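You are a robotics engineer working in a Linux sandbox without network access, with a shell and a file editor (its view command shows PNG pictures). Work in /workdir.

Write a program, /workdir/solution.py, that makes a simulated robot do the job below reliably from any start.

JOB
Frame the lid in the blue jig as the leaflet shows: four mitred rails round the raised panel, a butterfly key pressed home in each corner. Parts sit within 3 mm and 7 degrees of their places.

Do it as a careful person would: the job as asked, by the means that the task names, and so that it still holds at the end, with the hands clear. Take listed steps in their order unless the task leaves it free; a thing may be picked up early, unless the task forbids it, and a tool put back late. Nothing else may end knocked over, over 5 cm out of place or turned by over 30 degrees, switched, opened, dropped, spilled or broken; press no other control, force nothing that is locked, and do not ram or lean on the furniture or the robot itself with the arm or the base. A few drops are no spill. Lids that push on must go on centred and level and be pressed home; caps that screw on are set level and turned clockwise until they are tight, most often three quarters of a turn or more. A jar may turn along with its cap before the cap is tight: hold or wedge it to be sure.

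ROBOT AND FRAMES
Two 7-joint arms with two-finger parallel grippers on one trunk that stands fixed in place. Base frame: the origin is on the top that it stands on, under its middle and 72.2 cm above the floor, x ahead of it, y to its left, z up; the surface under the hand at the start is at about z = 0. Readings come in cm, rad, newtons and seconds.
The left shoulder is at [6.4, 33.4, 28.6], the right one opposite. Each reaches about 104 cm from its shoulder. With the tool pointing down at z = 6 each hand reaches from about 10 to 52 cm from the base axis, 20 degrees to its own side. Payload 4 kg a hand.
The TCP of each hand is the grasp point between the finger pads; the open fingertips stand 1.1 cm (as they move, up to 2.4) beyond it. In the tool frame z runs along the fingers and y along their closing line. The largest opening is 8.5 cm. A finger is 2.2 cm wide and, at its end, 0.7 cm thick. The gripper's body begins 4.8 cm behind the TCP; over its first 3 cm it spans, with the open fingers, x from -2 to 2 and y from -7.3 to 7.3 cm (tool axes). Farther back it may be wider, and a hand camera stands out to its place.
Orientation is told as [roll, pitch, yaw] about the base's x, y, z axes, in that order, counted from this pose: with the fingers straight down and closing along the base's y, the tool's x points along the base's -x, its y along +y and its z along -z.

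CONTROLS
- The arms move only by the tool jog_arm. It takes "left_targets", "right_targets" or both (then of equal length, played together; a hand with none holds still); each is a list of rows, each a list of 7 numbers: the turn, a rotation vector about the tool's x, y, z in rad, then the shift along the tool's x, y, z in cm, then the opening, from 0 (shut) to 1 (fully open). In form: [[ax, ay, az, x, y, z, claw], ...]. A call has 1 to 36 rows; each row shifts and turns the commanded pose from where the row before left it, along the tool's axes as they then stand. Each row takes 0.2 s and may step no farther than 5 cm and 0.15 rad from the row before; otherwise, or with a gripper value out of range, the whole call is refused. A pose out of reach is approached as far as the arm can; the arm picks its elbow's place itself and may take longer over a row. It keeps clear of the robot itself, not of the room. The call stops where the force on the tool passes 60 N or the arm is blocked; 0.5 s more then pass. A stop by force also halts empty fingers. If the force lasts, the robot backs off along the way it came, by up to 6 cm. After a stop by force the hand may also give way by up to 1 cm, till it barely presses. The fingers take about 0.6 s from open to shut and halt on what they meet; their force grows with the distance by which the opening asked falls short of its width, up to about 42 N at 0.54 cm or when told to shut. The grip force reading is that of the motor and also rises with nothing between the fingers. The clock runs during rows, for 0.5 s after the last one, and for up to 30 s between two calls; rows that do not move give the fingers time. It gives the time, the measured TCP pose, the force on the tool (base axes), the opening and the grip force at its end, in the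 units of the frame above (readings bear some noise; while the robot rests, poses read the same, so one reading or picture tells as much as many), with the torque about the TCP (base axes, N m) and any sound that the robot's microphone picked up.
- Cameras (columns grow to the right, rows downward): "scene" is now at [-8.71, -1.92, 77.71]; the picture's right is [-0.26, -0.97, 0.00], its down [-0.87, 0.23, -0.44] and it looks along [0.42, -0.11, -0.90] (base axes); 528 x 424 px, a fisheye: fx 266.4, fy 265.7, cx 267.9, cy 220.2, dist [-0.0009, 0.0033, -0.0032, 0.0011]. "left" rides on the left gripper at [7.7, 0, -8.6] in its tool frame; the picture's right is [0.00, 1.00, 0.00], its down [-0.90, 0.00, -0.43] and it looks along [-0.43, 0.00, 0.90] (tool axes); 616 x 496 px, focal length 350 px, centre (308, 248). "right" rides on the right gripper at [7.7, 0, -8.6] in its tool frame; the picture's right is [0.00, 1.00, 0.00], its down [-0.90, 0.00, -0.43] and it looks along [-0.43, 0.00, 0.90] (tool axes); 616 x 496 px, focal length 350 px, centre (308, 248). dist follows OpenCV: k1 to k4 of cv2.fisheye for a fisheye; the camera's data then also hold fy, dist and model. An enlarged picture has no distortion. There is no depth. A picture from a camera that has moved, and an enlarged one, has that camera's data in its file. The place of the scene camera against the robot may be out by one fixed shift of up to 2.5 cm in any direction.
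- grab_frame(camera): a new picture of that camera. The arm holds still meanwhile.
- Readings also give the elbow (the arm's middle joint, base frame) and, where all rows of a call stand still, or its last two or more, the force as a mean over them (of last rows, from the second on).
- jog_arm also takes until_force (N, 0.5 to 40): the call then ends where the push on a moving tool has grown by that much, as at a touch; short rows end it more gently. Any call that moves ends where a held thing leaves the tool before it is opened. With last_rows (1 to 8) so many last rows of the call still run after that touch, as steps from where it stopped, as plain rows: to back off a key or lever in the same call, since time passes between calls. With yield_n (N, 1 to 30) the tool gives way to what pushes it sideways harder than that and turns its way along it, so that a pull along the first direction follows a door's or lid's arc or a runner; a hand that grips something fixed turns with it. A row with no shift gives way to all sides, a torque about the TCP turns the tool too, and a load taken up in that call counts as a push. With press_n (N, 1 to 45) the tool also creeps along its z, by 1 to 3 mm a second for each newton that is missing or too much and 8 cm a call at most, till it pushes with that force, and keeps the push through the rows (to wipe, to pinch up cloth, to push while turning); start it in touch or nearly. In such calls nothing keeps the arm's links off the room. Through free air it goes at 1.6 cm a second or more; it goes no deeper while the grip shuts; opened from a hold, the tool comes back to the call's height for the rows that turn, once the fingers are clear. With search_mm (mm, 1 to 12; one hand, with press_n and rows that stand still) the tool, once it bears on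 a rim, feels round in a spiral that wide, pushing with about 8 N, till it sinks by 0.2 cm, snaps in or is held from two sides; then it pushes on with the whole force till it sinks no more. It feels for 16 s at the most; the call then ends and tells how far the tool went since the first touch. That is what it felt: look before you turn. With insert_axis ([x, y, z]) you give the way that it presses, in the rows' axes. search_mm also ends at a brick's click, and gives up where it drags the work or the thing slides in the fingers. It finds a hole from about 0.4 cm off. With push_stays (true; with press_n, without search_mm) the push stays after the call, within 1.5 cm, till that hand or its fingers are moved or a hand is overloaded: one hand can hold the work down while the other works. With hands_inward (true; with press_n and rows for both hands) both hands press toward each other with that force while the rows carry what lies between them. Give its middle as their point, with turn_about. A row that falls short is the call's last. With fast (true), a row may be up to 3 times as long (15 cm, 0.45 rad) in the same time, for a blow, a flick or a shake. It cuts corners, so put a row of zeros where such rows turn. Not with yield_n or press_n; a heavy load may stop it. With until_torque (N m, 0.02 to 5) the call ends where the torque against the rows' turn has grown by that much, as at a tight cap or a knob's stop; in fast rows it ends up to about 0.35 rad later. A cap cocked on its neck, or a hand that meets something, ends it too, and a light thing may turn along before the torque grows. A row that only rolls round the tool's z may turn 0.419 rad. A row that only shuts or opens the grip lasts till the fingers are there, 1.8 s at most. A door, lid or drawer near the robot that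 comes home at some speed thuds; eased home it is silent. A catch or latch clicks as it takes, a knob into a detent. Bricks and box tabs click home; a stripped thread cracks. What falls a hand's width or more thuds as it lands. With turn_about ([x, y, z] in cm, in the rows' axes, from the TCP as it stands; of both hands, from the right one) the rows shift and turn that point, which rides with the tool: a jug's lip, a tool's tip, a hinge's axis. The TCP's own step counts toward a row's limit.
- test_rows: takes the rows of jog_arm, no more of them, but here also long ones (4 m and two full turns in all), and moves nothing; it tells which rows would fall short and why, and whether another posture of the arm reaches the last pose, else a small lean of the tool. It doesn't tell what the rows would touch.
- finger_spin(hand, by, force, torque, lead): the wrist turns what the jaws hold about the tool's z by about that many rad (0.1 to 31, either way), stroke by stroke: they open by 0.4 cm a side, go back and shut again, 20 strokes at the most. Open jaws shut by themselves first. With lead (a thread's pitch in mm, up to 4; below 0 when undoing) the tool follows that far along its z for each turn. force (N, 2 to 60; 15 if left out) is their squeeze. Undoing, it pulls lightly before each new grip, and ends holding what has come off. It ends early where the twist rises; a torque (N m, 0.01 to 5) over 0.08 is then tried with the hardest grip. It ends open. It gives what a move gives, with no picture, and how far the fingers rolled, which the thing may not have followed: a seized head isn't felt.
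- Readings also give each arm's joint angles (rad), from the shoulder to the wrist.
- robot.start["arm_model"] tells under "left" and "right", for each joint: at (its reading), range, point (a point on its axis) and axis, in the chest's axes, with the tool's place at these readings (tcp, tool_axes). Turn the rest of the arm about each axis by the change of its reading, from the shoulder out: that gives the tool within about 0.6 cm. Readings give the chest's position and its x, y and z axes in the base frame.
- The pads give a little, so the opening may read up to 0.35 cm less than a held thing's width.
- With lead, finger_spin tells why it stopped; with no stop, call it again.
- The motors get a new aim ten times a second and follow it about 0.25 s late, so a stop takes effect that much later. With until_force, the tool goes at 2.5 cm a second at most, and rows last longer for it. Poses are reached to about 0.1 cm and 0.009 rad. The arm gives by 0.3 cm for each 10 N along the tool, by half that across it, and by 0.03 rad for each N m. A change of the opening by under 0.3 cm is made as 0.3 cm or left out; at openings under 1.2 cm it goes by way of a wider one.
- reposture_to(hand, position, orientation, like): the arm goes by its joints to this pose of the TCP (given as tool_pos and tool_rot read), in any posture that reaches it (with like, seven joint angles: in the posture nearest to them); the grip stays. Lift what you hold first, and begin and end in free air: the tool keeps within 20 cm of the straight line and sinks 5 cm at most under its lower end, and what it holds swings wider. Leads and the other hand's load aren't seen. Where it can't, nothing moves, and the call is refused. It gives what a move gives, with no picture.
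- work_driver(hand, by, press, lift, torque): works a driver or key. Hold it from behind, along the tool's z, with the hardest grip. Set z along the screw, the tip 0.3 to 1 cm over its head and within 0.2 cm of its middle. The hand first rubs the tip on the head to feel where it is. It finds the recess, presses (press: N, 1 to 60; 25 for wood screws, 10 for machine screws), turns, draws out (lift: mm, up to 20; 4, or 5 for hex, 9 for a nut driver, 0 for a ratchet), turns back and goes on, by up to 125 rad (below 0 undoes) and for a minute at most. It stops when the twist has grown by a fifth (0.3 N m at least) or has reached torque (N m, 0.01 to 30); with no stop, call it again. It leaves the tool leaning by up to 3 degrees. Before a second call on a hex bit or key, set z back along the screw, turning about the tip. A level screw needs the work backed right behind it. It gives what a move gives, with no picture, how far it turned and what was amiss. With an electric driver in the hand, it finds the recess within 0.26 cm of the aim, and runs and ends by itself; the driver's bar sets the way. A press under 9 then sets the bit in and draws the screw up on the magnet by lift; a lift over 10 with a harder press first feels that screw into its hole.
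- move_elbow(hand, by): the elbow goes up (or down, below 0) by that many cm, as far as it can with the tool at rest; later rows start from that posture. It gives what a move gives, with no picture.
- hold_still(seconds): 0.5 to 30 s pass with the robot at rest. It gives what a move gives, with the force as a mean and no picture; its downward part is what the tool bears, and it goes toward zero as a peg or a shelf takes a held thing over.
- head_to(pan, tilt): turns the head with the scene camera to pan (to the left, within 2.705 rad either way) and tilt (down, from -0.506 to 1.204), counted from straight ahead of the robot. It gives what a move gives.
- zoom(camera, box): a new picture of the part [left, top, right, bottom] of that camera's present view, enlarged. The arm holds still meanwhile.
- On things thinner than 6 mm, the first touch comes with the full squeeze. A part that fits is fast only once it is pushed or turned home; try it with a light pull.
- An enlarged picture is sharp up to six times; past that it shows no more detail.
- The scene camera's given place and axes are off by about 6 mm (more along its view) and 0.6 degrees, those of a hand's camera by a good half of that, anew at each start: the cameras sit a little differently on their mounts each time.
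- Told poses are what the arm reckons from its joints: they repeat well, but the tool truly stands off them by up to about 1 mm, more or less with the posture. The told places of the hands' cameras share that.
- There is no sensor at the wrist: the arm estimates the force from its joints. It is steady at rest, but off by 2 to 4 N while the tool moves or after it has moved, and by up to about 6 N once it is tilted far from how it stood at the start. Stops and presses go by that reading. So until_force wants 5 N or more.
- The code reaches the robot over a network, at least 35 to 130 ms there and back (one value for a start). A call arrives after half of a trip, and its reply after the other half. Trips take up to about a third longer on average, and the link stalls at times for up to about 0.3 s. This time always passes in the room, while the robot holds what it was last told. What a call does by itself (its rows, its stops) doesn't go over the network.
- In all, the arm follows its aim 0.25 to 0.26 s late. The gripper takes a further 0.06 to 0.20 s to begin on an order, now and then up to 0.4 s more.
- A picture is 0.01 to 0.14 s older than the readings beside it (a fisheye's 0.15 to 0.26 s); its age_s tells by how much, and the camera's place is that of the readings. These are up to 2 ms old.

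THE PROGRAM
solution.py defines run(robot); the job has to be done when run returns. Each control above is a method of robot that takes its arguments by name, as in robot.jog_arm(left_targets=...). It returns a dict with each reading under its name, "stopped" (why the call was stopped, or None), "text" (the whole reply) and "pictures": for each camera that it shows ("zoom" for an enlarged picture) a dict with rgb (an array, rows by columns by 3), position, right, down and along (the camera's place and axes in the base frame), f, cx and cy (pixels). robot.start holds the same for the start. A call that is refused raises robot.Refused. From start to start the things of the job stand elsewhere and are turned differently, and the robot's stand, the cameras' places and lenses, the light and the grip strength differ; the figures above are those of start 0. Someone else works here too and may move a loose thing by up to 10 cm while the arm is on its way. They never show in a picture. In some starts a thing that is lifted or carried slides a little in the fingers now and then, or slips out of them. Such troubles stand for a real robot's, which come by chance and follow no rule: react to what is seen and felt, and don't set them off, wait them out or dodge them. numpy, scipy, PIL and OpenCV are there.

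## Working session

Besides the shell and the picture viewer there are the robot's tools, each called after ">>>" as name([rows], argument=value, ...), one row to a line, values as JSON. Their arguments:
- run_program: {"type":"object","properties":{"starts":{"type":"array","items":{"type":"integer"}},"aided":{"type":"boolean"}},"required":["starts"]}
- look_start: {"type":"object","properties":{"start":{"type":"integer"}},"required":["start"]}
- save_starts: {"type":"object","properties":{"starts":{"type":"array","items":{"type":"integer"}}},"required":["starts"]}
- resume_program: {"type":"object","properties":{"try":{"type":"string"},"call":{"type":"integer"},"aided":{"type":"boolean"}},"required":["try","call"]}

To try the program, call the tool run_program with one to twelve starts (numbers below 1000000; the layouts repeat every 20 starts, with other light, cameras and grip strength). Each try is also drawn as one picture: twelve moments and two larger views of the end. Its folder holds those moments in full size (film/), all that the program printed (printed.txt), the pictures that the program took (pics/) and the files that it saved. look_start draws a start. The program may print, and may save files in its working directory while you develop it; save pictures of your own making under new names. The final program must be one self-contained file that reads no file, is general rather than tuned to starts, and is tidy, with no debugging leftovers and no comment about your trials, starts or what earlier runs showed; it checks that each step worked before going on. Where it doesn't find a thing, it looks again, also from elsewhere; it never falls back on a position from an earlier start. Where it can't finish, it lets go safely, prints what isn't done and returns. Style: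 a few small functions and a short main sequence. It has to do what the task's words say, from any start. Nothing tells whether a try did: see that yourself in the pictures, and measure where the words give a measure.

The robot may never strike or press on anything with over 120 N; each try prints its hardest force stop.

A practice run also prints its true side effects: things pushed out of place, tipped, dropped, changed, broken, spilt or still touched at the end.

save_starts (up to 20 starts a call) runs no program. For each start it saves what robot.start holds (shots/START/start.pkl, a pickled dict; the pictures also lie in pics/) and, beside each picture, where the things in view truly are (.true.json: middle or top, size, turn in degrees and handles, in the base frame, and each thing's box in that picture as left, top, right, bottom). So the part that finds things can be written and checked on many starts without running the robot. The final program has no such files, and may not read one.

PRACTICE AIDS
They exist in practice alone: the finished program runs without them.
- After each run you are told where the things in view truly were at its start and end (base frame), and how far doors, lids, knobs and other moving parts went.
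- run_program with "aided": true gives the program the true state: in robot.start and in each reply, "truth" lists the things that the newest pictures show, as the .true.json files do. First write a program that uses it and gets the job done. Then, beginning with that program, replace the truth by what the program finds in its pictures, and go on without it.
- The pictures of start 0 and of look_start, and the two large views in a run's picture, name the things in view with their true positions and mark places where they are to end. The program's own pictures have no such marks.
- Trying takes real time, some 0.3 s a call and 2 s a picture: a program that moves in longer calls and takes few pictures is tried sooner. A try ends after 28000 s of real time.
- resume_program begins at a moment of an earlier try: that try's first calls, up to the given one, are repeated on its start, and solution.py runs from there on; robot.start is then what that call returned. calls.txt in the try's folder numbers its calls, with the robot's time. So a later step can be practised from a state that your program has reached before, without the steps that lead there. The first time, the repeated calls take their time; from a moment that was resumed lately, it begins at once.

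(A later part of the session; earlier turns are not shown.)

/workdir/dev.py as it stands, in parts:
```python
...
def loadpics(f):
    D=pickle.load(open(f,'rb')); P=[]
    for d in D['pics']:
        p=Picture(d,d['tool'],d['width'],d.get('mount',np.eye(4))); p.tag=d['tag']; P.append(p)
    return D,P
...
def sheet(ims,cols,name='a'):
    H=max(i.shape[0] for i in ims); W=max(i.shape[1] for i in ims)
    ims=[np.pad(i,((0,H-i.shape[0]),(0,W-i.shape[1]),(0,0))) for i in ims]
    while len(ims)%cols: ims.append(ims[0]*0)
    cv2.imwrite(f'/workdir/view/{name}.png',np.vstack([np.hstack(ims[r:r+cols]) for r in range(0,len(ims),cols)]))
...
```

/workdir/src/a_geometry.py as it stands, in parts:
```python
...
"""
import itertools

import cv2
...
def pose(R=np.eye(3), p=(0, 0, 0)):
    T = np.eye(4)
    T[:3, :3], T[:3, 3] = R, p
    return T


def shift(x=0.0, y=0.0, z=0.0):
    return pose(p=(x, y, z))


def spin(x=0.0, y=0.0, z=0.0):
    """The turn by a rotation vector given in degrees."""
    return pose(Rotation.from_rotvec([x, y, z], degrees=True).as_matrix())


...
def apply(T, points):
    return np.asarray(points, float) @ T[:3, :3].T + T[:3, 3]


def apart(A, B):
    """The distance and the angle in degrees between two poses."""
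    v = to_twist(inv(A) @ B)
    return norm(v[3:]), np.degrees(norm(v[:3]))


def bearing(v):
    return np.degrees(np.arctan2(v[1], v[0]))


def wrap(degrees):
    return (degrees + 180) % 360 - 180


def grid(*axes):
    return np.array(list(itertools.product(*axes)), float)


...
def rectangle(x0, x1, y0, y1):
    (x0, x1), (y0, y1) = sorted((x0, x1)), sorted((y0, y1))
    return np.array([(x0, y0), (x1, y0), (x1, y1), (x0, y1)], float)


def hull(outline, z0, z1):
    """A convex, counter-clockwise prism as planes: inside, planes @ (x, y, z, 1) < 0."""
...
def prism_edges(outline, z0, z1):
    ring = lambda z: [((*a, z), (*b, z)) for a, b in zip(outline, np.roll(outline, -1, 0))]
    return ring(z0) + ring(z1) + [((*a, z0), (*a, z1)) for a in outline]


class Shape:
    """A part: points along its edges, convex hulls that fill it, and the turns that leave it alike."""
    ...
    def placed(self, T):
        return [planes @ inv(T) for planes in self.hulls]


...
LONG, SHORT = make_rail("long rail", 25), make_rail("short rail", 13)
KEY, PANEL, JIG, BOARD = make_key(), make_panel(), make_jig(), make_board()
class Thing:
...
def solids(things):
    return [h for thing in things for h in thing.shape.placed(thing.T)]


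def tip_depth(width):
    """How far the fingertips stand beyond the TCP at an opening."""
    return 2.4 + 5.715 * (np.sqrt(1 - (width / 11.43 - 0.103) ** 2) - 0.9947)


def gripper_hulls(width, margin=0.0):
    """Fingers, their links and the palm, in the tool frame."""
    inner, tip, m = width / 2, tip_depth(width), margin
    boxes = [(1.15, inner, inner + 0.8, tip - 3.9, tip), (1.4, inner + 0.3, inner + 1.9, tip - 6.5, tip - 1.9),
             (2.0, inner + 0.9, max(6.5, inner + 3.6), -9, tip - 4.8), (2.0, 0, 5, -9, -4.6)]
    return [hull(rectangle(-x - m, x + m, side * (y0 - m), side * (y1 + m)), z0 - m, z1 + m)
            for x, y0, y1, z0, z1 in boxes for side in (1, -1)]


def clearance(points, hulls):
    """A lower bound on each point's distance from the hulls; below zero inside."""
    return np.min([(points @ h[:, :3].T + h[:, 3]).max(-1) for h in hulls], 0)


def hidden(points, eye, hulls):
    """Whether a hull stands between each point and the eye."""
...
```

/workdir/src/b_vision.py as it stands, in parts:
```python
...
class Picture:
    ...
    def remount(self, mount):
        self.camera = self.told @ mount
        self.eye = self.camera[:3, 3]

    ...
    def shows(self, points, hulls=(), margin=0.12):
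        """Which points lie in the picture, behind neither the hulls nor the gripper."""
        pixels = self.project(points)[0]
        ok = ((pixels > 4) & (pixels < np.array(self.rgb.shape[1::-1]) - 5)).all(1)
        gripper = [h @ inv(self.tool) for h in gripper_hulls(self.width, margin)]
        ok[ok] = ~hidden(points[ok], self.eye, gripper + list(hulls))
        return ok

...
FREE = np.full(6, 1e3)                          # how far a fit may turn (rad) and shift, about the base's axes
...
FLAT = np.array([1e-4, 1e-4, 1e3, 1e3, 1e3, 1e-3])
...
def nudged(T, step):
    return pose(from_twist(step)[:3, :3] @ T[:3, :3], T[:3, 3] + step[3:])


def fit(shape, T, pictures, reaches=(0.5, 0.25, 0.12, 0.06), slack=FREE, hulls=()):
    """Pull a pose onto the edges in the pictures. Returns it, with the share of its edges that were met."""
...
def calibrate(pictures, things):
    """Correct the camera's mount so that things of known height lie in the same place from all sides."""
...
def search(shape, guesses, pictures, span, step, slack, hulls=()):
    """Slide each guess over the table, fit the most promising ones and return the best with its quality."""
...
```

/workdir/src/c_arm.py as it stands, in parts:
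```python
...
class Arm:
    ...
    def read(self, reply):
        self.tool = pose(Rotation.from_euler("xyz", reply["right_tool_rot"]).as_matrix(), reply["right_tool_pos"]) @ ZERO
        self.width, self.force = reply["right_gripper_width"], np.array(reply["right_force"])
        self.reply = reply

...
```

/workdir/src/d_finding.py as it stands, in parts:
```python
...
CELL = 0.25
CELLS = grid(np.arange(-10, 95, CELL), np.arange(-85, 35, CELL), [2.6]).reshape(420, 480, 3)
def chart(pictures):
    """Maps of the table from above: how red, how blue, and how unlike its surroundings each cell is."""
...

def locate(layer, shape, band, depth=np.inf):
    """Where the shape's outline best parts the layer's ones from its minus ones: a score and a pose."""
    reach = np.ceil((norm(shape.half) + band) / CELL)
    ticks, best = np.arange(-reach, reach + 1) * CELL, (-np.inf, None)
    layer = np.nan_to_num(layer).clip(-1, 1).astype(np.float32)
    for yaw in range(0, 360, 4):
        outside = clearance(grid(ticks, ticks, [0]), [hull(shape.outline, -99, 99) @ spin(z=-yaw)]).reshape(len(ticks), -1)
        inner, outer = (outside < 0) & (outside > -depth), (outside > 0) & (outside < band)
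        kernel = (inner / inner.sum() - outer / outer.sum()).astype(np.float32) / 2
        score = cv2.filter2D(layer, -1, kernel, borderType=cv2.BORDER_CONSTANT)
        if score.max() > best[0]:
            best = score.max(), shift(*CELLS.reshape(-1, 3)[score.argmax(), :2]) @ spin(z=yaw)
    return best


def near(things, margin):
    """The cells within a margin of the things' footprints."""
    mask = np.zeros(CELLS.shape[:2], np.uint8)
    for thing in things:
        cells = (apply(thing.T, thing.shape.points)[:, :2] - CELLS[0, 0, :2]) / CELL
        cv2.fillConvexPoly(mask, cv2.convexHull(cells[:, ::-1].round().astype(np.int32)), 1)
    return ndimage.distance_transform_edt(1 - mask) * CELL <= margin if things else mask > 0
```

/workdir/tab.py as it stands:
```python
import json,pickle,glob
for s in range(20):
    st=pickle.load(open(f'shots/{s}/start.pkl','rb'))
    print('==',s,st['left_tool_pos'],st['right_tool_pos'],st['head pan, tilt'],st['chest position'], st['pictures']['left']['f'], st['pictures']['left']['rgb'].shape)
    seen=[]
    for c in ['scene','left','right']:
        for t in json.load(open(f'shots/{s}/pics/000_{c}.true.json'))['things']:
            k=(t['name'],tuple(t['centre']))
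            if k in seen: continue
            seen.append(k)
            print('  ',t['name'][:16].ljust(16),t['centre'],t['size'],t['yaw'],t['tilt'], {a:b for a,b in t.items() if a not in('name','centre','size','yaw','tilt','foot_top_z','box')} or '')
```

View /workdir/view/a.png

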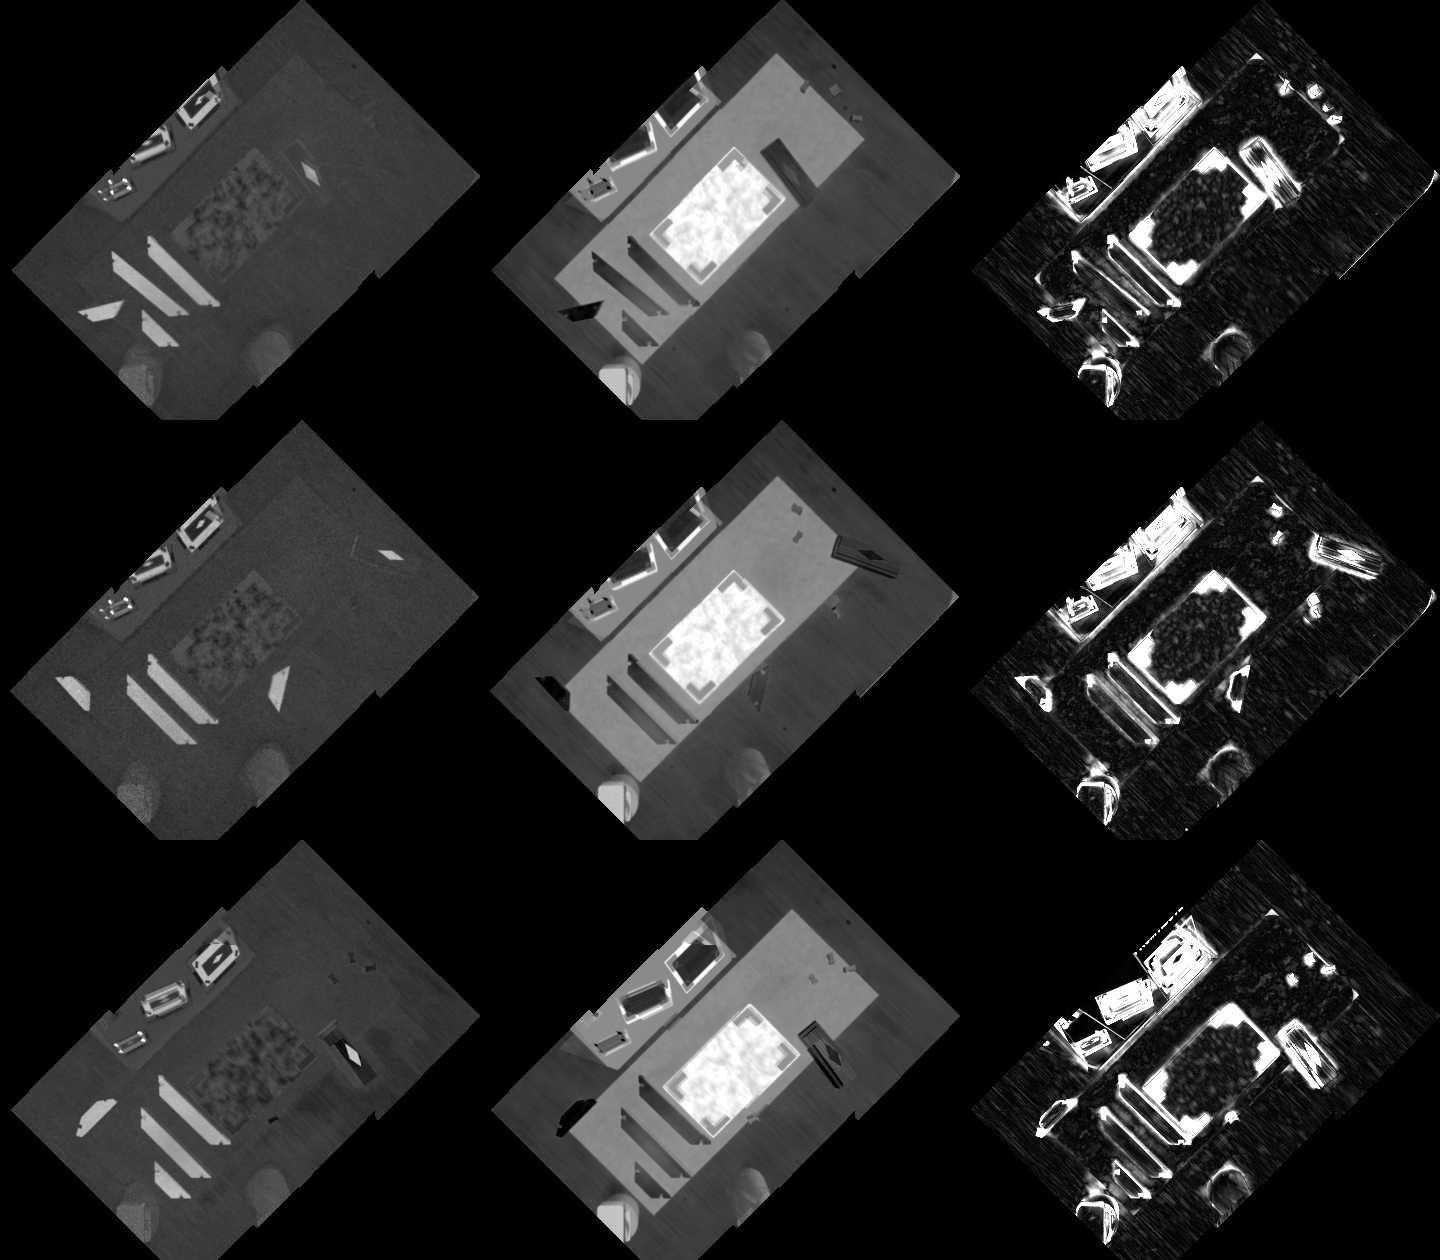

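```bash
cd /workdir && python tab.py > view/tab.txt; grep -v -E "leafl|board" view/tab.txt | awk '/^==/{s=$2} !/^==/{ if ($NF!=0 && $NF!=90) print s, $0}'; cat >> src/a_geometry.py <<'E'


def height(points, hulls):
    """The height of the desk or of the topmost hull under each point."""
    top = np.zeros(len(points))
    for h in hulls:
        rise = h[:, 2] + 1e-9
        z = -(points[:, :2] @ h[:, :2].T + h[:, 3]) / rise
        high, low = np.where(rise > 0, z, np.inf).min(1), np.where(rise < 0, z, -np.inf).max(1)
        top = np.maximum(top, np.where(high > low, high, 0))
    return top


def lowered(shape, T, hulls):
    """The pose raised or lowered until the shape just touches what is under it."""
    points = apply(T, shape.points)
    return shift(z=(height(points, hulls) - points[:, 2]).max()) @ T
E
python - <<'E'
s=open('/workdir/src/d_finding.py').read()
old=s[s.index("def locate"):s.index("def near")]
new='''def locate(layer, shape, band, depth=np.inf):
    """Where the shape's outline best parts the layer's ones from its minus ones: a score and a pose."""
    reach = np.ceil((norm(shape.half) + band) / CELL)
    ticks, best = np.arange(-reach, reach + 1) * CELL, (-np.inf, None)
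    outside = clearance(grid(ticks, ticks, [0]), [hull(shape.outline, -99, 99)]).reshape(len(ticks), -1)
    inner, outer = (outside < 0) & (outside > -depth), (outside > 0) & (outside < band)
    kernel, layer = (inner / inner.sum() - outer / outer.sum()) / 2, np.nan_to_num(layer).clip(-1, 1).astype(np.float32)
    for yaw in range(0, 360, 3):
        turned = cv2.warpAffine(kernel, cv2.getRotationMatrix2D((reach, reach), yaw, 1), kernel.shape)
        score = cv2.filter2D(layer, -1, turned, borderType=cv2.BORDER_CONSTANT)
        if score.max() > best[0]:
            best = score.max(), shift(*CELLS.reshape(-1, 3)[score.argmax(), :2]) @ spin(z=yaw)
    return best


'''
s=s.replace(old,new)
s+='''

def resting_poses(shape, T, ground):
    """Ways in which a part may lie near a pose."""
    x, y = T[:2, 3]
    if shape is KEY:
        floors = np.unique(height(grid([x - 1, x, x + 1], [y - 1, y, y + 1], [0]), ground).round(1))
        stands = (shift(z=1.2), shift(z=0.7) @ spin(x=90), shift(z=1.2) @ spin(y=90))
        return [shift(x, y, z) @ spin(z=yaw) @ stand for z in floors for yaw in range(0, 180, 10) for stand in stands]
    leans = [(0, 0)] + [(a, b) for a, b in grid([-28, -14, 0, 14, 28], [-12, -6, 0, 6, 12]) if a or b]
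    flat = shift(x, y) @ spin(z=bearing(T[:3, 0]))
    return [lowered(shape, flat @ spin(z=flip + yaw) @ spin(a, b), ground)
            for flip in ((0,) if shape is PANEL else (0, 180)) for yaw in (-5, 0, 5) for a, b in leans]


def identify(shape, T, pictures, ground):
    """The pose of a part near T, with the quality of its fit. A part that lies nearly level is taken as level."""
    T, quality = search(shape, resting_poses(shape, T, ground), pictures, 1.8, 0.12 if shape is KEY else 0.25, FREE, ground)
    axis = np.abs(T[2, :3]).argmax()
    lean = np.cross(T[:3, axis] * np.sign(T[2, axis]), (0, 0, 1))
    level = lowered(shape, nudged(T, np.r_[lean, 0, 0, 0]), ground)
    if norm(lean) * norm(shape.half) < 0.3 and abs(level[2, 3] - T[2, 3]) < 0.4:
        return fit(shape, level, pictures, (0.25, 0.12, 0.07), FLAT, ground)
    return T, quality
'''
open('/workdir/src/d_finding.py','w').write(s)
E
cat > t3.py <<'E'
from dev import *
ims=[]
for s in [int(a) for a in sys.argv[1:]]:
    D,P=loadpics(f'data/s{s}.pkl'); tr=D['truth']; S=[p for p in P if p.tag=='survey']
    t0=time.time(); red,blue,odd=chart(S)
    sb,T=locate((blue-.1)*20,BOARD,1.5,2.5); board=Thing(BOARD,shift(z=.6)@T)
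    grey=np.nanmedian(blue[near([board],0)])
    sc,T=locate((blue-grey-.1)*20,JIG,1.5); jig=Thing(JIG,shift(z=3.2)@T); T0=jig.T
    M=calibrate([p for p in P if p.tag in('survey','jig')],[jig])
    for p in P: p.remount(M)
    board.T,q=fit(BOARD,board.T,S,(1.5,.7,.3,.15),FLAT,solids([jig]))
    print('==',s,round(sb,2),round(sc,2),round(grey,2),np.round(apart(T0,jig.T),1),'q',round(fit(JIG,jig.T,[p for p in P if p.tag in('survey','jig')],(.08,),FLAT)[1],2),round(time.time()-t0,1))
    red,blue,odd=chart(S); ground=solids([board,jig])
    B=board.T@spin(z=0 if board.T[0,1]>0 else 180); L=apply(inv(B),CELLS)
    free=~((L[...,1]>17)&(abs(L[...,0])<24))&(norm(CELLS[...,:2]-(-4,0),axis=2)>9)&(norm(CELLS[...,:2]-(2,-33),axis=2)>10)
    layer=np.where(free,(red-.07)*25,-1); found=[]
    for shape,n in ((LONG,2),(SHORT,2),(PANEL,1)):
        for i in range(n):
            t0=time.time(); sc,T=locate(layer,shape,1.0)
            k=min(range(len(tr)),key=lambda k:norm(np.array(tr[k]['centre'][:2])-T[:2,3])+('rail' not in tr[k]['name'] and 'panel' not in tr[k]['name'])*99); t=tr[k]
            Q=[p for p in P if p.tag in(f'short{k}',)+(('panel',) if shape is PANEL else ())]
            Q=Q or [p for p in S if p.shows(T[None,:3,3])[0]]
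            T,q=identify(shape,T,Q,ground); th=Thing(shape,T); found.append(th); layer[near([th],.4)]=-1
            print(f"  {shape.name:10} sc {sc:.2f} q {q:.2f} n{len(Q)}{Q[0].tag[:3]} err {(T[:3,3]-t['centre']).round(2)} yaw {wrap(bearing(T[:3,0])-t['yaw']):.1f} tilt {np.degrees(np.arccos(abs(T[2,2]))):.1f}/{t['tilt']} {time.time()-t0:.1f}s")
    sm=ndimage.gaussian_filter(np.nan_to_num(odd).clip(0,.3),.7/CELL)*(free&~near(found+[jig],1.2))
    pk=np.argwhere((sm==ndimage.maximum_filter(sm,9))&(sm>.05)); pk=sorted(pk,key=lambda c:-sm[tuple(c)])
    for c in pk[:9]:
        C=CELLS[tuple(c)]; t0=time.time()
        k=min([k for k in range(len(tr)) if 'key' in tr[k]['name']],key=lambda k:norm(tr[k]['centre'][:2]-C[:2])); t=tr[k]
        T,q=identify(KEY,shift(*C),[p for p in S if p.shows(C[None])[0]],ground)
        out=f"  key? {sm[tuple(c)]:.2f} {C[:2]} d {norm(t['centre'][:2]-C[:2]):.1f} surveyq {q:.2f} err {norm(T[:3,3]-t['centre']):.1f} {time.time()-t0:.1f}s"
        if norm(t['centre'][:2]-C[:2])<2.5:
            Q=[p for p in P if p.tag==f'key{k}z'] or [p for p in P if p.tag==f'key{k}']
            T,q=identify(KEY,shift(*C),Q,ground); out+=f" | q {q:.2f} err {(T[:3,3]-t['centre']).round(2)} up {T[2,:3].round(2)} {t['tilt']} {t['centre'][2]} yaw {wrap(2*(bearing(T[:3,0])-t['yaw']))/2:.1f}"
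        print(out)
E
(python t3.py 7 20 1 3 6 9 > view/o1.txt 2>&1 &  python t3.py 12 16 17 19 27 > view/o2.txt 2>&1; wait); cat view/o1.txt view/o2.txt
```

```text
0    short mitred rai [27.2, 10.3, 1.8] [13.0, 3.6, 1.8] -26.0 21 
3    short mitred rai [23.0, 9.3, 1.8] [13.0, 3.6, 1.8] 9.0 17 
6    raised pine pane [45.3, -51.0, 2.2] [17.7, 5.7, 2.8] 146.0 10 
7    short mitred rai [17.1, 9.6, 2.0] [13.0, 3.6, 1.8] 102.0 14 
8    short mitred rai [23.1, 13.6, 2.0] [13.0, 3.6, 1.8] 3.0 18 
9    short mitred rai [24.7, -29.9, 1.5] [13.0, 3.6, 1.8] 145.0 17 
11    short mitred rai [23.4, 8.2, 2.1] [13.0, 3.6, 1.8] -35.0 12 
13    short mitred rai [29.2, 8.1, 1.9] [13.0, 3.6, 1.8] 169.0 12 
16    short mitred rai [33.0, 12.1, 1.8] [13.0, 3.6, 1.8] 1.0 15 
17    short mitred rai [27.6, 16.2, 2.0] [13.0, 3.6, 1.8] -133.0 11 
17    raised pine pane [60.8, -62.3, 2.4] [17.7, 5.7, 2.8] -109.0 10 
19    short mitred rai [26.1, 11.6, 1.6] [13.0, 3.6, 1.8] -45.0 29 
19    raised pine pane [41.2, -52.2, 2.5] [17.7, 5.7, 2.8] 40.0 7 
== 7 0.74 0.75 0.26 [0.2 0.1] q 0.8 4.1
  long rail  sc 0.89 q 0.61 n1sur err [-0.09 -0.17 -0.17] yaw 179.8 tilt 4.1/0 2.2s
  long rail  sc 0.88 q 0.71 n3sur err [ 0.04 -0.07  0.14] yaw 180.0 tilt 2.0/0 4.2s
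  short rail sc 0.89 q 0.80 n1sur err [ 0.01 -0.09  0.  ] yaw 179.9 tilt 0.0/0 2.0s
  short rail sc 0.85 q 0.74 n2sho err [ 0.03 -0.13  0.06] yaw -179.5 tilt 13.9/14 2.9s
  panel      sc 0.83 q 0.60 n2pan err [ 0.03 -0.18  0.  ] yaw -179.9 tilt 0.0/0 3.3s
  key? 0.27 [7.  0.5] d 80.9 surveyq 0.25 err 82.0 0.5s
  key? 0.27 [ 71.75 -53.75] d 0.9 surveyq 0.68 err 0.2 0.5s | q 0.76 err [-0.02 -0.23  0.  ] up [ 0.  1. -0.] 90 0.7 yaw 0.2
  key? 0.27 [ 62.25 -18.  ] d 30.4 surveyq 0.48 err 30.1 0.7s
  key? 0.26 [ 66.25 -22.  ] d 25.4 surveyq 0.31 err 27.5 1.3s
  key? 0.26 [ 64.5  -58.75] d 0.9 surveyq 0.64 err 0.2 0.7s | q 0.68 err [-0.08 -0.18  0.  ] up [ 0. -0.  1.] 0 1.2 yaw -0.6
  key? 0.25 [ 72.5 -46.5] d 0.4 surveyq 0.59 err 0.1 0.5s | q 0.77 err [ 0.03 -0.07  0.63] up [-0.05  0.    1.  ] 0 2.4 yaw 0.7
  key? 0.21 [ 4.25 -3.75] d 80.9 surveyq 0.34 err 82.7 0.6s
  key? 0.20 [ 12.5  -32.75] d 58.9 surveyq 0.23 err 59.5 0.5s
  key? 0.20 [4.5 3. ] d 84.4 surveyq 0.20 err 85.4 0.4s
== 20 0.69 0.72 0.27 [0.1 4. ] q 0.71 5.5
  long rail  sc 0.90 q 0.69 n2sur err [-0.06  0.12  0.31] yaw 179.7 tilt 4.2/0 3.2s
  long rail  sc 0.89 q 0.64 n3sur err [0.04 0.06 0.17] yaw 179.6 tilt 1.9/0 4.6s
  short rail sc 0.88 q 0.81 n1sur err [-0.02  0.13  0.13] yaw 179.5 tilt 2.6/0 2.2s
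  short rail sc 0.81 q 0.64 n2sho err [ 0.05 -0.06  0.18] yaw -180.0 tilt 18.2/21 3.2s
  panel      sc 0.79 q 0.37 n2pan err [0.1  0.07 0.  ] yaw 179.7 tilt 0.0/0 3.6s
  key? 0.28 [ 53.5 -48. ] d 1.2 surveyq 0.83 err 1.1 0.5s | q 0.46 err [ 0.1  -0.04  0.  ] up [-0. -0.  1.] 0 2.4 yaw -0.3
  key? 0.27 [6.75 0.75] d 68.0 surveyq 0.53 err 66.9 0.5s
  key? 0.27 [ 68.5 -52. ] d 0.7 surveyq 0.55 err 0.0 0.7s | q 0.55 err [ 0.07 -0.02  0.  ] up [ 0. -0.  1.] 0 2.4 yaw -2.6
  key? 0.26 [ 65.  -57.5] d 1.1 surveyq 0.59 err 0.1 0.7s | q 0.53 err [0.01 0.06 0.  ] up [-0.  1. -0.] 90 0.7 yaw -0.5
  key? 0.25 [ 44.25 -53.5 ] d 2.4 surveyq 0.52 err 0.8 1.2s | q 0.46 err [1.12 0.45 0.24] up [-0.05  0.02  1.  ] 0 1.2 yaw -72.0
  key? 0.25 [ 59.75 -22.25] d 27.3 surveyq 0.49 err 27.8 0.7s
  key? 0.25 [ 62.25 -24.75] d 25.6 surveyq 0.30 err 27.3 0.7s
  key? 0.22 [ 4.25 -3.75] d 65.8 surveyq 0.50 err 66.4 0.7s
  key? 0.21 [ 6.5 -4. ] d 64.3 surveyq 0.47 err 64.3 0.5s
== 1 0.73 0.81 0.26 [0.  0.2] q 0.68 4.9
  long rail  sc 0.89 q 0.73 n2sur err [0.05 0.04 0.35] yaw 180.0 tilt 3.7/0 3.1s
  long rail  sc 0.87 q 0.62 n3sur err [ 0.04 -0.04  0.35] yaw 179.8 tilt 2.9/0 4.9s
  short rail sc 0.90 q 0.71 n2sho err [ 0.01 -0.23  0.  ] yaw 179.8 tilt 0.0/0 3.2s
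  short rail sc 0.88 q 0.68 n1sur err [-0.08 -0.02  0.  ] yaw 179.7 tilt 0.0/0 2.2s
  panel      sc 0.71 q 0.39 n2pan err [-0.12 -0.04  0.  ] yaw 179.9 tilt 0.0/0 3.7s
  key? 0.28 [6.75 1.25] d 69.9 surveyq 0.51 err 68.1 0.6s
  key? 0.28 [ 45.25 -64.  ] d 1.6 surveyq 0.68 err 0.2 0.5s | q 0.63 err [-0.13 -0.03  0.  ] up [ 0.  1. -0.] 90 0.7 yaw -0.3
  key? 0.27 [ 45.25 -60.5 ] d 0.5 surveyq 0.56 err 0.2 0.7s | q 0.50 err [-0.11  0.05 -0.  ] up [ 0. -0.  1.] 0 2.4 yaw 2.1
  key? 0.27 [ 59.  -51.5] d 0.4 surveyq 0.79 err 0.6 0.5s | q 0.49 err [-0.09 -0.09 -0.  ] up [ 0. -0.  1.] 0 2.4 yaw 0.1
  key? 0.24 [ 59.25 -44.5 ] d 0.3 surveyq 0.94 err 0.7 0.7s | q 0.53 err [-0.13 -0.04 -0.  ] up [0. 0. 1.] 0 2.4 yaw 0.0
  key? 0.21 [ 4.25 -3.75] d 68.7 surveyq 0.31 err 71.2 1.0s
  key? 0.21 [ 12.   -31.75] d 44.2 surveyq 0.20 err 43.3 0.6s
  key? 0.21 [ 12.5  -18.25] d 53.8 surveyq 0.25 err 55.8 1.0s
  key? 0.20 [ 56. -26.] d 19.0 surveyq 0.30 err 20.4 1.4s
== 3 0.78 0.74 0.25 [0.1 1. ] q 0.69 5.4
  long rail  sc 0.88 q 0.61 n3sur err [-0.05  0.06  0.17] yaw 179.8 tilt 2.5/0 4.8s
  long rail  sc 0.86 q 0.53 n3sur err [-0.03  0.07  0.28] yaw 179.8 tilt 4.1/0 4.1s
  short rail sc 0.89 q 0.68 n1sur err [-0.02  0.1   0.37] yaw 179.2 tilt 6.6/0 2.0s
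  short rail sc 0.79 q 0.80 n2sho err [ 0.05  0.   -0.06] yaw -179.9 tilt 16.2/17 3.1s
  panel      sc 0.86 q 0.49 n2pan err [-0.1  -0.01  0.  ] yaw -0.2 tilt 0.0/0 3.5s
  key? 0.28 [ 63.25 -45.25] d 1.4 surveyq 0.68 err 1.4 0.4s | q 0.52 err [-0.08 -0.1   0.  ] up [ 0. -0.  1.] 0 2.4 yaw 0.3
  key? 0.28 [6.5  0.75] d 74.4 surveyq 0.19 err 77.1 0.5s
  key? 0.27 [ 61.75 -63.25] d 0.5 surveyq 0.50 err 0.2 0.7s | q 0.59 err [-0.12 -0.04 -0.  ] up [ 0. -0.  1.] 0 2.4 yaw -1.0
  key? 0.27 [ 71.25 -45.  ] d 0.6 surveyq 0.45 err 1.0 0.5s | q 0.66 err [-0.15 -0.09  0.  ] up [-0. -0.  1.] 0 2.4 yaw 0.2
  key? 0.26 [ 66.   -21.75] d 24.1 surveyq 0.28 err 22.7 0.7s
  key? 0.26 [ 66.75 -55.75] d 0.5 surveyq 0.80 err 0.5 0.5s | q 0.62 err [-0.18 -0.12 -0.  ] up [-0.  0.  1.] 0 2.4 yaw -0.3
  key? 0.24 [ 51. -52.] d 14.5 surveyq 0.53 err 14.4 0.5s
  key? 0.19 [ 12.25 -32.75] d 53.7 surveyq 0.24 err 54.9 0.5s
  key? 0.18 [32.  -6.5] d 51.1 surveyq 0.26 err 51.9 1.3s
== 6 0.77 0.64 0.27 [0.1 9.9] q 0.76 4.4
  long rail  sc 0.90 q 0.66 n1sur err [-0.02 -0.01 -0.04] yaw 180.0 tilt 3.1/0 2.4s
  long rail  sc 0.88 q 0.53 n3sur err [-0.02  0.1   0.  ] yaw -180.0 tilt 0.0/0 4.3s
  short rail sc 0.88 q 0.76 n1sur err [-0.05  0.02  0.  ] yaw -179.9 tilt 0.0/0 2.1s
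  short rail sc 0.81 q 0.64 n2sho err [ 0.03 -0.    0.  ] yaw -179.5 tilt 0.0/0 3.0s
  panel      sc 0.77 q 0.53 n2pan err [0.04 0.03 0.16] yaw -180.0 tilt 9.3/10 3.4s
  key? 0.28 [ 75.25 -48.25] d 1.3 surveyq 0.69 err 0.2 0.7s | q 0.80 err [-0.02  0.07  0.  ] up [-0.  1. -0.] 90 0.7 yaw -0.3
  key? 0.27 [ 61.25 -57.5 ] d 0.4 surveyq 0.64 err 0.1 0.5s | q 0.59 err [ 0.    0.12 -0.  ] up [-0. -0.  1.] 0 2.4 yaw 1.4
  key? 0.26 [6.75 0.75] d 72.0 surveyq 0.29 err 74.4 0.5s
  key? 0.26 [ 64.75 -41.25] d 0.4 surveyq 0.65 err 0.1 0.5s | q 0.51 err [ 0.06  0.04 -0.  ] up [ 0. -0.  1.] 0 2.4 yaw 1.0
  key? 0.26 [ 59.75 -53.25] d 0.4 surveyq 0.88 err 0.6 0.5s | q 0.58 err [-0.02  0.1  -0.  ] up [ 0. -0.  1.] 0 2.4 yaw -1.0
  key? 0.25 [ 63.25 -18.75] d 22.7 surveyq 0.40 err 21.4 0.7s
  key? 0.24 [ 65.75 -21.25] d 20.2 surveyq 0.38 err 21.9 0.7s
  key? 0.20 [28.25 -2.  ] d 53.9 surveyq 0.17 err 55.9 0.9s
  key? 0.20 [ 4.25 -3.75] d 71.6 surveyq 0.48 err 71.2 0.7s
== 9 0.75 0.71 0.27 [0.2 0.1] q 0.73 4.0
  long rail  sc 0.90 q 0.72 n2sur err [0.02 0.07 0.1 ] yaw 179.8 tilt 3.3/0 2.9s
  long rail  sc 0.87 q 0.69 n3sur err [0.05 0.04 0.04] yaw 179.9 tilt 2.1/0 4.3s
  short rail sc 0.87 q 0.60 n3sur err [-0.   -0.05 -0.12] yaw -179.6 tilt 15.7/17 3.5s
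  short rail sc 0.87 q 0.70 n2sho err [ 0.11 -0.05  0.  ] yaw 179.8 tilt 0.0/0 3.1s
  panel      sc 0.80 q 0.53 n2pan err [ 0.12 -0.04  0.  ] yaw 0.5 tilt 0.0/0 3.3s
  key? 0.27 [ 63. -62.] d 1.1 surveyq 0.62 err 0.2 0.5s | q 0.80 err [ 0.16 -0.05 -0.  ] up [-0.  1. -0.] 90 0.7 yaw -0.3
  key? 0.27 [ 57.   -56.75] d 0.4 surveyq 0.93 err 0.5 0.5s | q 0.67 err [ 0.09 -0.11  0.  ] up [-0.  0.  1.] 0 2.4 yaw 0.0
  key? 0.27 [7.   0.25] d 76.1 surveyq 0.50 err 75.0 0.7s
  key? 0.26 [ 71.  -42.5] d 0.5 surveyq 0.52 err 0.1 0.5s | q 0.75 err [ 0.13 -0.05  0.  ] up [ 0. -0.  1.] 0 2.4 yaw 0.2
  key? 0.25 [ 63.5 -19. ] d 24.7 surveyq 0.52 err 24.5 0.7s
  key? 0.25 [ 66.25 -21.75] d 21.3 surveyq 0.49 err 22.7 0.7s
  key? 0.25 [ 68.   -49.25] d 0.4 surveyq 0.66 err 0.4 0.5s | q 0.76 err [ 0.13 -0.09  0.  ] up [ 0. -0.  1.] 0 2.4 yaw 0.5
  key? 0.22 [ 4.25 -3.75] d 75.0 surveyq 0.31 err 77.2 0.7s
  key? 0.20 [ 12.5 -33. ] d 50.6 surveyq 0.22 err 51.3 0.5s
== 12 0.65 0.82 0.27 [0.3 1.3] q 0.54 4.7
  long rail  sc 0.90 q 0.61 n2sur err [0.11 0.14 0.17] yaw -179.8 tilt 2.6/0 2.9s
  long rail  sc 0.87 q 0.61 n3sur err [0.17 0.13 0.18] yaw 180.0 tilt 1.9/0 4.1s
  short rail sc 0.88 q 0.72 n1sur err [0.22 0.18 0.  ] yaw 179.7 tilt 0.0/0 2.0s
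  short rail sc 0.88 q 0.73 n2sho err [0.16 0.06 0.  ] yaw -179.6 tilt 0.0/0 2.9s
  panel      sc 0.86 q 0.52 n2pan err [ 0.22 -0.06  0.  ] yaw -179.7 tilt 0.0/0 3.3s
  key? 0.27 [6.75 1.  ] d 66.3 surveyq 0.49 err 64.6 0.5s
  key? 0.27 [ 41.5 -54.5] d 1.4 surveyq 0.47 err 0.3 1.0s | q 0.73 err [ 0.19 -0.08 -0.  ] up [ 0. -0.  1.] 0 1.2 yaw 0.5
  key? 0.26 [ 63.25 -56.25] d 0.6 surveyq 0.68 err 0.3 0.5s | q 0.62 err [ 0.17 -0.03 -0.  ] up [-0. -0.  1.] 0 2.4 yaw -0.2
  key? 0.25 [ 62.75 -41.25] d 0.2 surveyq 0.81 err 0.6 0.4s | q 0.71 err [ 0.23 -0.07 -0.  ] up [-0.  0.  1.] 0 2.4 yaw 0.8
  key? 0.24 [ 61.   -47.25] d 0.3 surveyq 0.88 err 0.9 0.4s | q 0.71 err [ 0.21 -0.04 -0.  ] up [0. 0. 1.] 0 2.4 yaw 0.8
  key? 0.23 [ 63.   -25.25] d 16.2 surveyq 0.54 err 16.8 1.1s
  key? 0.23 [ 12.75 -32.25] d 36.7 surveyq 0.26 err 37.6 0.4s
  key? 0.22 [ 60.25 -22.5 ] d 19.0 surveyq 0.62 err 19.1 0.6s
  key? 0.22 [ 56.5  -18.75] d 23.5 surveyq 0.38 err 24.4 0.9s
== 16 0.71 0.67 0.26 [0.2 0.8] q 0.82 4.9
  long rail  sc 0.89 q 0.72 n2sur err [-0.05  0.02  0.13] yaw 179.9 tilt 2.3/0 3.5s
  long rail  sc 0.88 q 0.68 n3sur err [-0.03 -0.    0.22] yaw -179.9 tilt 1.5/0 4.7s
  short rail sc 0.87 q 0.83 n1sur err [-0.06 -0.03 -0.  ] yaw -179.9 tilt 0.0/0 2.2s
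  short rail sc 0.82 q 0.67 n2sho err [-0.07  0.23  0.27] yaw -179.6 tilt 11.2/15 3.2s
  panel      sc 0.86 q 0.55 n2pan err [-0.04 -0.03  0.  ] yaw -0.0 tilt 0.0/0 3.6s
  key? 0.28 [ 63.   -18.75] d 28.9 surveyq 0.53 err 29.9 0.7s
  key? 0.27 [ 70.25 -53.  ] d 1.1 surveyq 0.63 err 0.1 0.7s | q 0.78 err [-0.1   0.01  0.  ] up [-0.  1.  0.] 90 0.7 yaw -0.4
  key? 0.27 [ 65.75 -21.5 ] d 25.8 surveyq 0.32 err 26.8 1.3s
  key? 0.27 [ 51.5 -51. ] d 0.5 surveyq 0.78 err 0.6 0.5s | q 0.73 err [-0.1   0.02  0.  ] up [-0. -0.  1.] 0 2.4 yaw 0.5
  key? 0.27 [6.75 0.25] d 68.4 surveyq 0.26 err 69.1 0.5s
  key? 0.26 [ 57.75 -61.  ] d 1.5 surveyq 0.70 err 0.2 0.8s | q 0.72 err [-0.07 -0.04  0.  ] up [ 0. -0.  1.] 0 1.2 yaw -0.3
  key? 0.25 [38.    9.25] d 62.0 surveyq 0.31 err 63.6 1.0s
  key? 0.25 [ 68.25 -47.25] d 0.4 surveyq 0.71 err 0.1 0.9s | q 0.75 err [-0.12 -0.06  0.  ] up [0. 0. 1.] 0 2.4 yaw -0.5
  key? 0.25 [ 47.75 -48.75] d 4.9 surveyq 0.44 err 4.0 1.4s
== 17 0.63 0.83 0.26 [0.2 0.1] q 0.69 4.5
  long rail  sc 0.90 q 0.54 n2sur err [-0.2   0.29  1.03] yaw -180.0 tilt 33.3/0 3.2s
  long rail  sc 0.88 q 0.74 n2sur err [-0.04  0.13  0.03] yaw -180.0 tilt 3.0/0 3.4s
  short rail sc 0.89 q 0.57 n2sur err [-0.12 -0.04 -0.54] yaw 179.8 tilt 1.6/0 2.9s
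  short rail sc 0.88 q 0.75 n2sho err [-0.03  0.06  0.03] yaw -179.9 tilt 10.1/11 3.4s
  panel      sc 0.80 q 0.61 n2pan err [0.02 0.01 0.28] yaw -179.7 tilt 10.0/10 4.1s
  key? 0.28 [6.75 0.75] d 68.1 surveyq 0.27 err 66.1 0.9s
  key? 0.27 [ 49.75 -53.5 ] d 0.5 surveyq 0.68 err 0.2 0.9s | q 0.64 err [-0.01  0.03  0.  ] up [0. 1. 0.] 90 0.7 yaw 0.4
  key? 0.26 [ 62.5 -18. ] d 26.7 surveyq 0.51 err 27.7 0.9s
  key? 0.26 [ 60.25 -15.75] d 29.3 surveyq 0.35 err 31.1 0.9s
  key? 0.26 [ 72.5  -44.25] d 0.3 surveyq 0.45 err 0.1 0.6s | q 0.72 err [-0.03  0.02  0.  ] up [ 0. -0.  1.] 0 2.4 yaw 0.1
  key? 0.25 [ 66.25 -21.75] d 22.8 surveyq 0.31 err 24.1 1.4s
  key? 0.23 [ 65.5  -44.25] d 0.4 surveyq 0.78 err 1.0 0.5s | q 0.64 err [-0.07 -0.    0.  ] up [-0.  0.  1.] 0 2.4 yaw 0.8
  key? 0.21 [ 4.25 -3.75] d 66.0 surveyq 0.33 err 68.4 0.7s
  key? 0.20 [ 12.5  -32.75] d 40.3 surveyq 0.21 err 40.5 1.0s
== 19 0.67 0.77 0.26 [0.2 0. ] q 0.76 5.4
  long rail  sc 0.91 q 0.72 n2sur err [0.02 0.01 0.06] yaw -179.9 tilt 2.0/0 2.8s
  long rail  sc 0.85 q 0.54 n3sur err [0.04 0.03 0.  ] yaw -179.9 tilt 0.0/0 4.3s
  short rail sc 0.88 q 0.69 n1sur err [ 0.62 -0.1   1.39] yaw -179.2 tilt 13.2/0 2.0s
  short rail sc 0.82 q 0.75 n2sho err [ 0.01 -0.    0.04] yaw 180.0 tilt 29.1/29 3.1s
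  panel      sc 0.83 q 0.64 n2pan err [ 0.12 -0.07  0.1 ] yaw 0.0 tilt 6.5/7 3.5s
  key? 0.27 [ 25.5  -33.25] d 37.8 surveyq 0.65 err 38.1 1.4s
  key? 0.27 [ 65.25 -52.25] d 0.4 surveyq 0.56 err 0.2 0.5s | q 0.57 err [ 0.07 -0.02  0.  ] up [ 0. -0.  1.] 0 2.4 yaw -0.7
  key? 0.27 [6.75 1.  ] d 72.6 surveyq 0.28 err 75.3 0.5s
  key? 0.26 [ 62.75 -56.75] d 0.5 surveyq 0.82 err 0.6 0.5s | q 0.58 err [ 0.06 -0.03  0.  ] up [ 0. -0.  1.] 0 2.4 yaw -0.4
  key? 0.26 [ 63.25 -25.75] d 22.7 surveyq 0.48 err 23.2 1.3s
  key? 0.26 [ 60. -48.] d 0.3 surveyq 0.77 err 0.1 0.5s | q 0.58 err [0.04 0.07 0.  ] up [-0.  0.  1.] 0 2.4 yaw -0.5
  key? 0.26 [ 59.25 -21.75] d 26.5 surveyq 0.43 err 28.3 1.1s
  key? 0.25 [ 56.75 -19.25] d 29.2 surveyq 0.53 err 31.2 0.6s
  key? 0.24 [ 39.25 -48.5 ] d 21.0 surveyq 0.43 err 20.7 0.6s
== 27 0.59 0.87 0.26 [0.1 0. ] q 0.7 4.1
  long rail  sc 0.89 q 0.53 n2sur err [-0.19  0.1   0.  ] yaw -180.0 tilt 0.0/0 2.8s
  long rail  sc 0.88 q 0.74 n3sur err [-0.11  0.08  0.09] yaw 180.0 tilt 1.7/0 4.4s
  short rail sc 0.89 q 0.74 n1sur err [-0.15  0.06  0.  ] yaw 180.0 tilt 0.0/0 2.0s
  short rail sc 0.86 q 0.79 n2sho err [-0.17 -0.    0.06] yaw -179.6 tilt 13.7/14 3.0s
  panel      sc 0.80 q 0.62 n2pan err [ 0.02 -0.04  0.  ] yaw -179.7 tilt 0.0/0 3.5s
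  key? 0.29 [6.75 0.25] d 81.0 surveyq 0.32 err 80.5 0.7s
  key? 0.27 [ 71.5  -53.75] d 1.1 surveyq 0.72 err 0.1 0.5s | q 0.84 err [-0.04 -0.06  0.  ] up [0. 1. 0.] 90 0.7 yaw 0.3
  key? 0.26 [ 64.25 -58.5 ] d 1.2 surveyq 0.67 err 0.1 0.7s | q 0.87 err [-0.12  0.    0.  ] up [-0.  0.  1.] 0 1.2 yaw -0.0
  key? 0.26 [ 72.25 -46.5 ] d 0.7 surveyq 0.74 err 0.5 0.5s | q 0.71 err [-0.07  0.04  0.  ] up [-0.  0.  1.] 0 2.4 yaw 0.4
  key? 0.26 [ 61.5  -17.25] d 31.4 surveyq 0.36 err 32.2 0.7s
  key? 0.25 [ 65.5  -21.25] d 26.3 surveyq 0.40 err 27.9 1.4s
  key? 0.21 [ 4.25 -3.75] d 80.9 surveyq 0.33 err 83.4 1.0s
  key? 0.20 [4.5 3. ] d 84.4 surveyq 0.31 err 85.1 0.5s
  key? 0.19 [ 12.25 -33.  ] d 59.0 surveyq 0.19 err 59.7 1.0s
```

```bash
cd /workdir && python - <<'E'
s=open('src/a_geometry.py').read()
old=s[s.index("def gripper_hulls"):s.index("def clearance")]
new='''def blocks(name, boxes, spacing):
    """A shape made of boxes, each given by its least and greatest x, y and z."""
    prisms = [(rectangle(*box[:4]), *box[4:]) for box in boxes]
    return Shape(name, None, [e for p in prisms for e in prism_edges(*p)], [hull(*p) for p in prisms], spacing, [])


@functools.cache
def gripper(width):
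    """Fingers, their links, the palm, the wrist and the camera, in the tool frame."""
    inner, tip = width / 2, tip_depth(width)
    halves = [(1.15, inner, inner + 0.75, tip - 3.9, tip), (1.4, inner + 0.3, inner + 1.9, tip - 6.5, tip - 1.9),
              (2.0, inner + 0.9, max(6.5, inner + 3.6), -9, tip - 4.8)]
    boxes = [(-x, x, side * y0, side * y1, z0, z1) for x, y0, y1, z0, z1 in halves for side in (1, -1)]
    return blocks("gripper", boxes + [(-2, 2, -5, 5, -9, -4.6), (-4.6, 4.6, -4.6, 4.6, -32, -8.8), (2, 10.3, -2.6, 2.6, -13, -9)], 0.5)


'''
s=s.replace(old,new).replace("import itertools\n","import functools\nimport itertools\n")
open('src/a_geometry.py','w').write(s)
s=open('src/b_vision.py').read()
s=s.replace('''        gripper = [h @ inv(self.tool) for h in gripper_hulls(self.width, margin)]
        ok[ok] = ~hidden(points[ok], self.eye, gripper + list(hulls))''','''        hand = [h - (0, 0, 0, margin) for h in gripper(round(self.width, 1)).placed(self.tool)[:7]]
        ok[ok] = ~hidden(points[ok], self.eye, hand + list(hulls))''')
open('src/b_vision.py','w').write(s)
E
cat > t2.py <<'E'
from dev import *
D,P=loadpics('data/cal0.pkl'); print([(p.tag,p.width) for p in P])
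ims=[]
for p in P:
    if p.tag!='finger': continue
    im=np.clip(255*(p.rgb[...,::-1]/255)**.55,0,255).astype(np.uint8)
    u,v=np.meshgrid(np.arange(616),np.arange(496)); pts=apply(p.camera,np.dstack([(u-p.centre[0])/p.f,(v-p.centre[1])/p.f,np.ones(u.shape)]).reshape(-1,3)*30)
    m=p.shows(pts,margin=0.12).reshape(u.shape).astype(np.uint8); im[cv2.morphologyEx(m,cv2.MORPH_GRADIENT,np.ones((2,2)))>0]=(0,255,0); ims.append(im)
sheet(ims[:6],3)
E
python t2.py
```

```text
[('survey', 8.53), ('survey', 8.53), ('survey', 8.53), ('jig', 8.53), ('jig', 8.53), ('jig', 8.53), ('jig', 8.53), ('corner', 8.53), ('cornerz', 8.53), ('corner', 8.53), ('cornerz', 8.53), ('corner', 8.53), ('cornerz', 8.53), ('corner', 8.53), ('cornerz', 8.53), ('finger', 8.53), ('finger', 6.0), ('finger', 4.67), ('finger', 3.55), ('finger', 2.35), ('finger', 0.0)]
```

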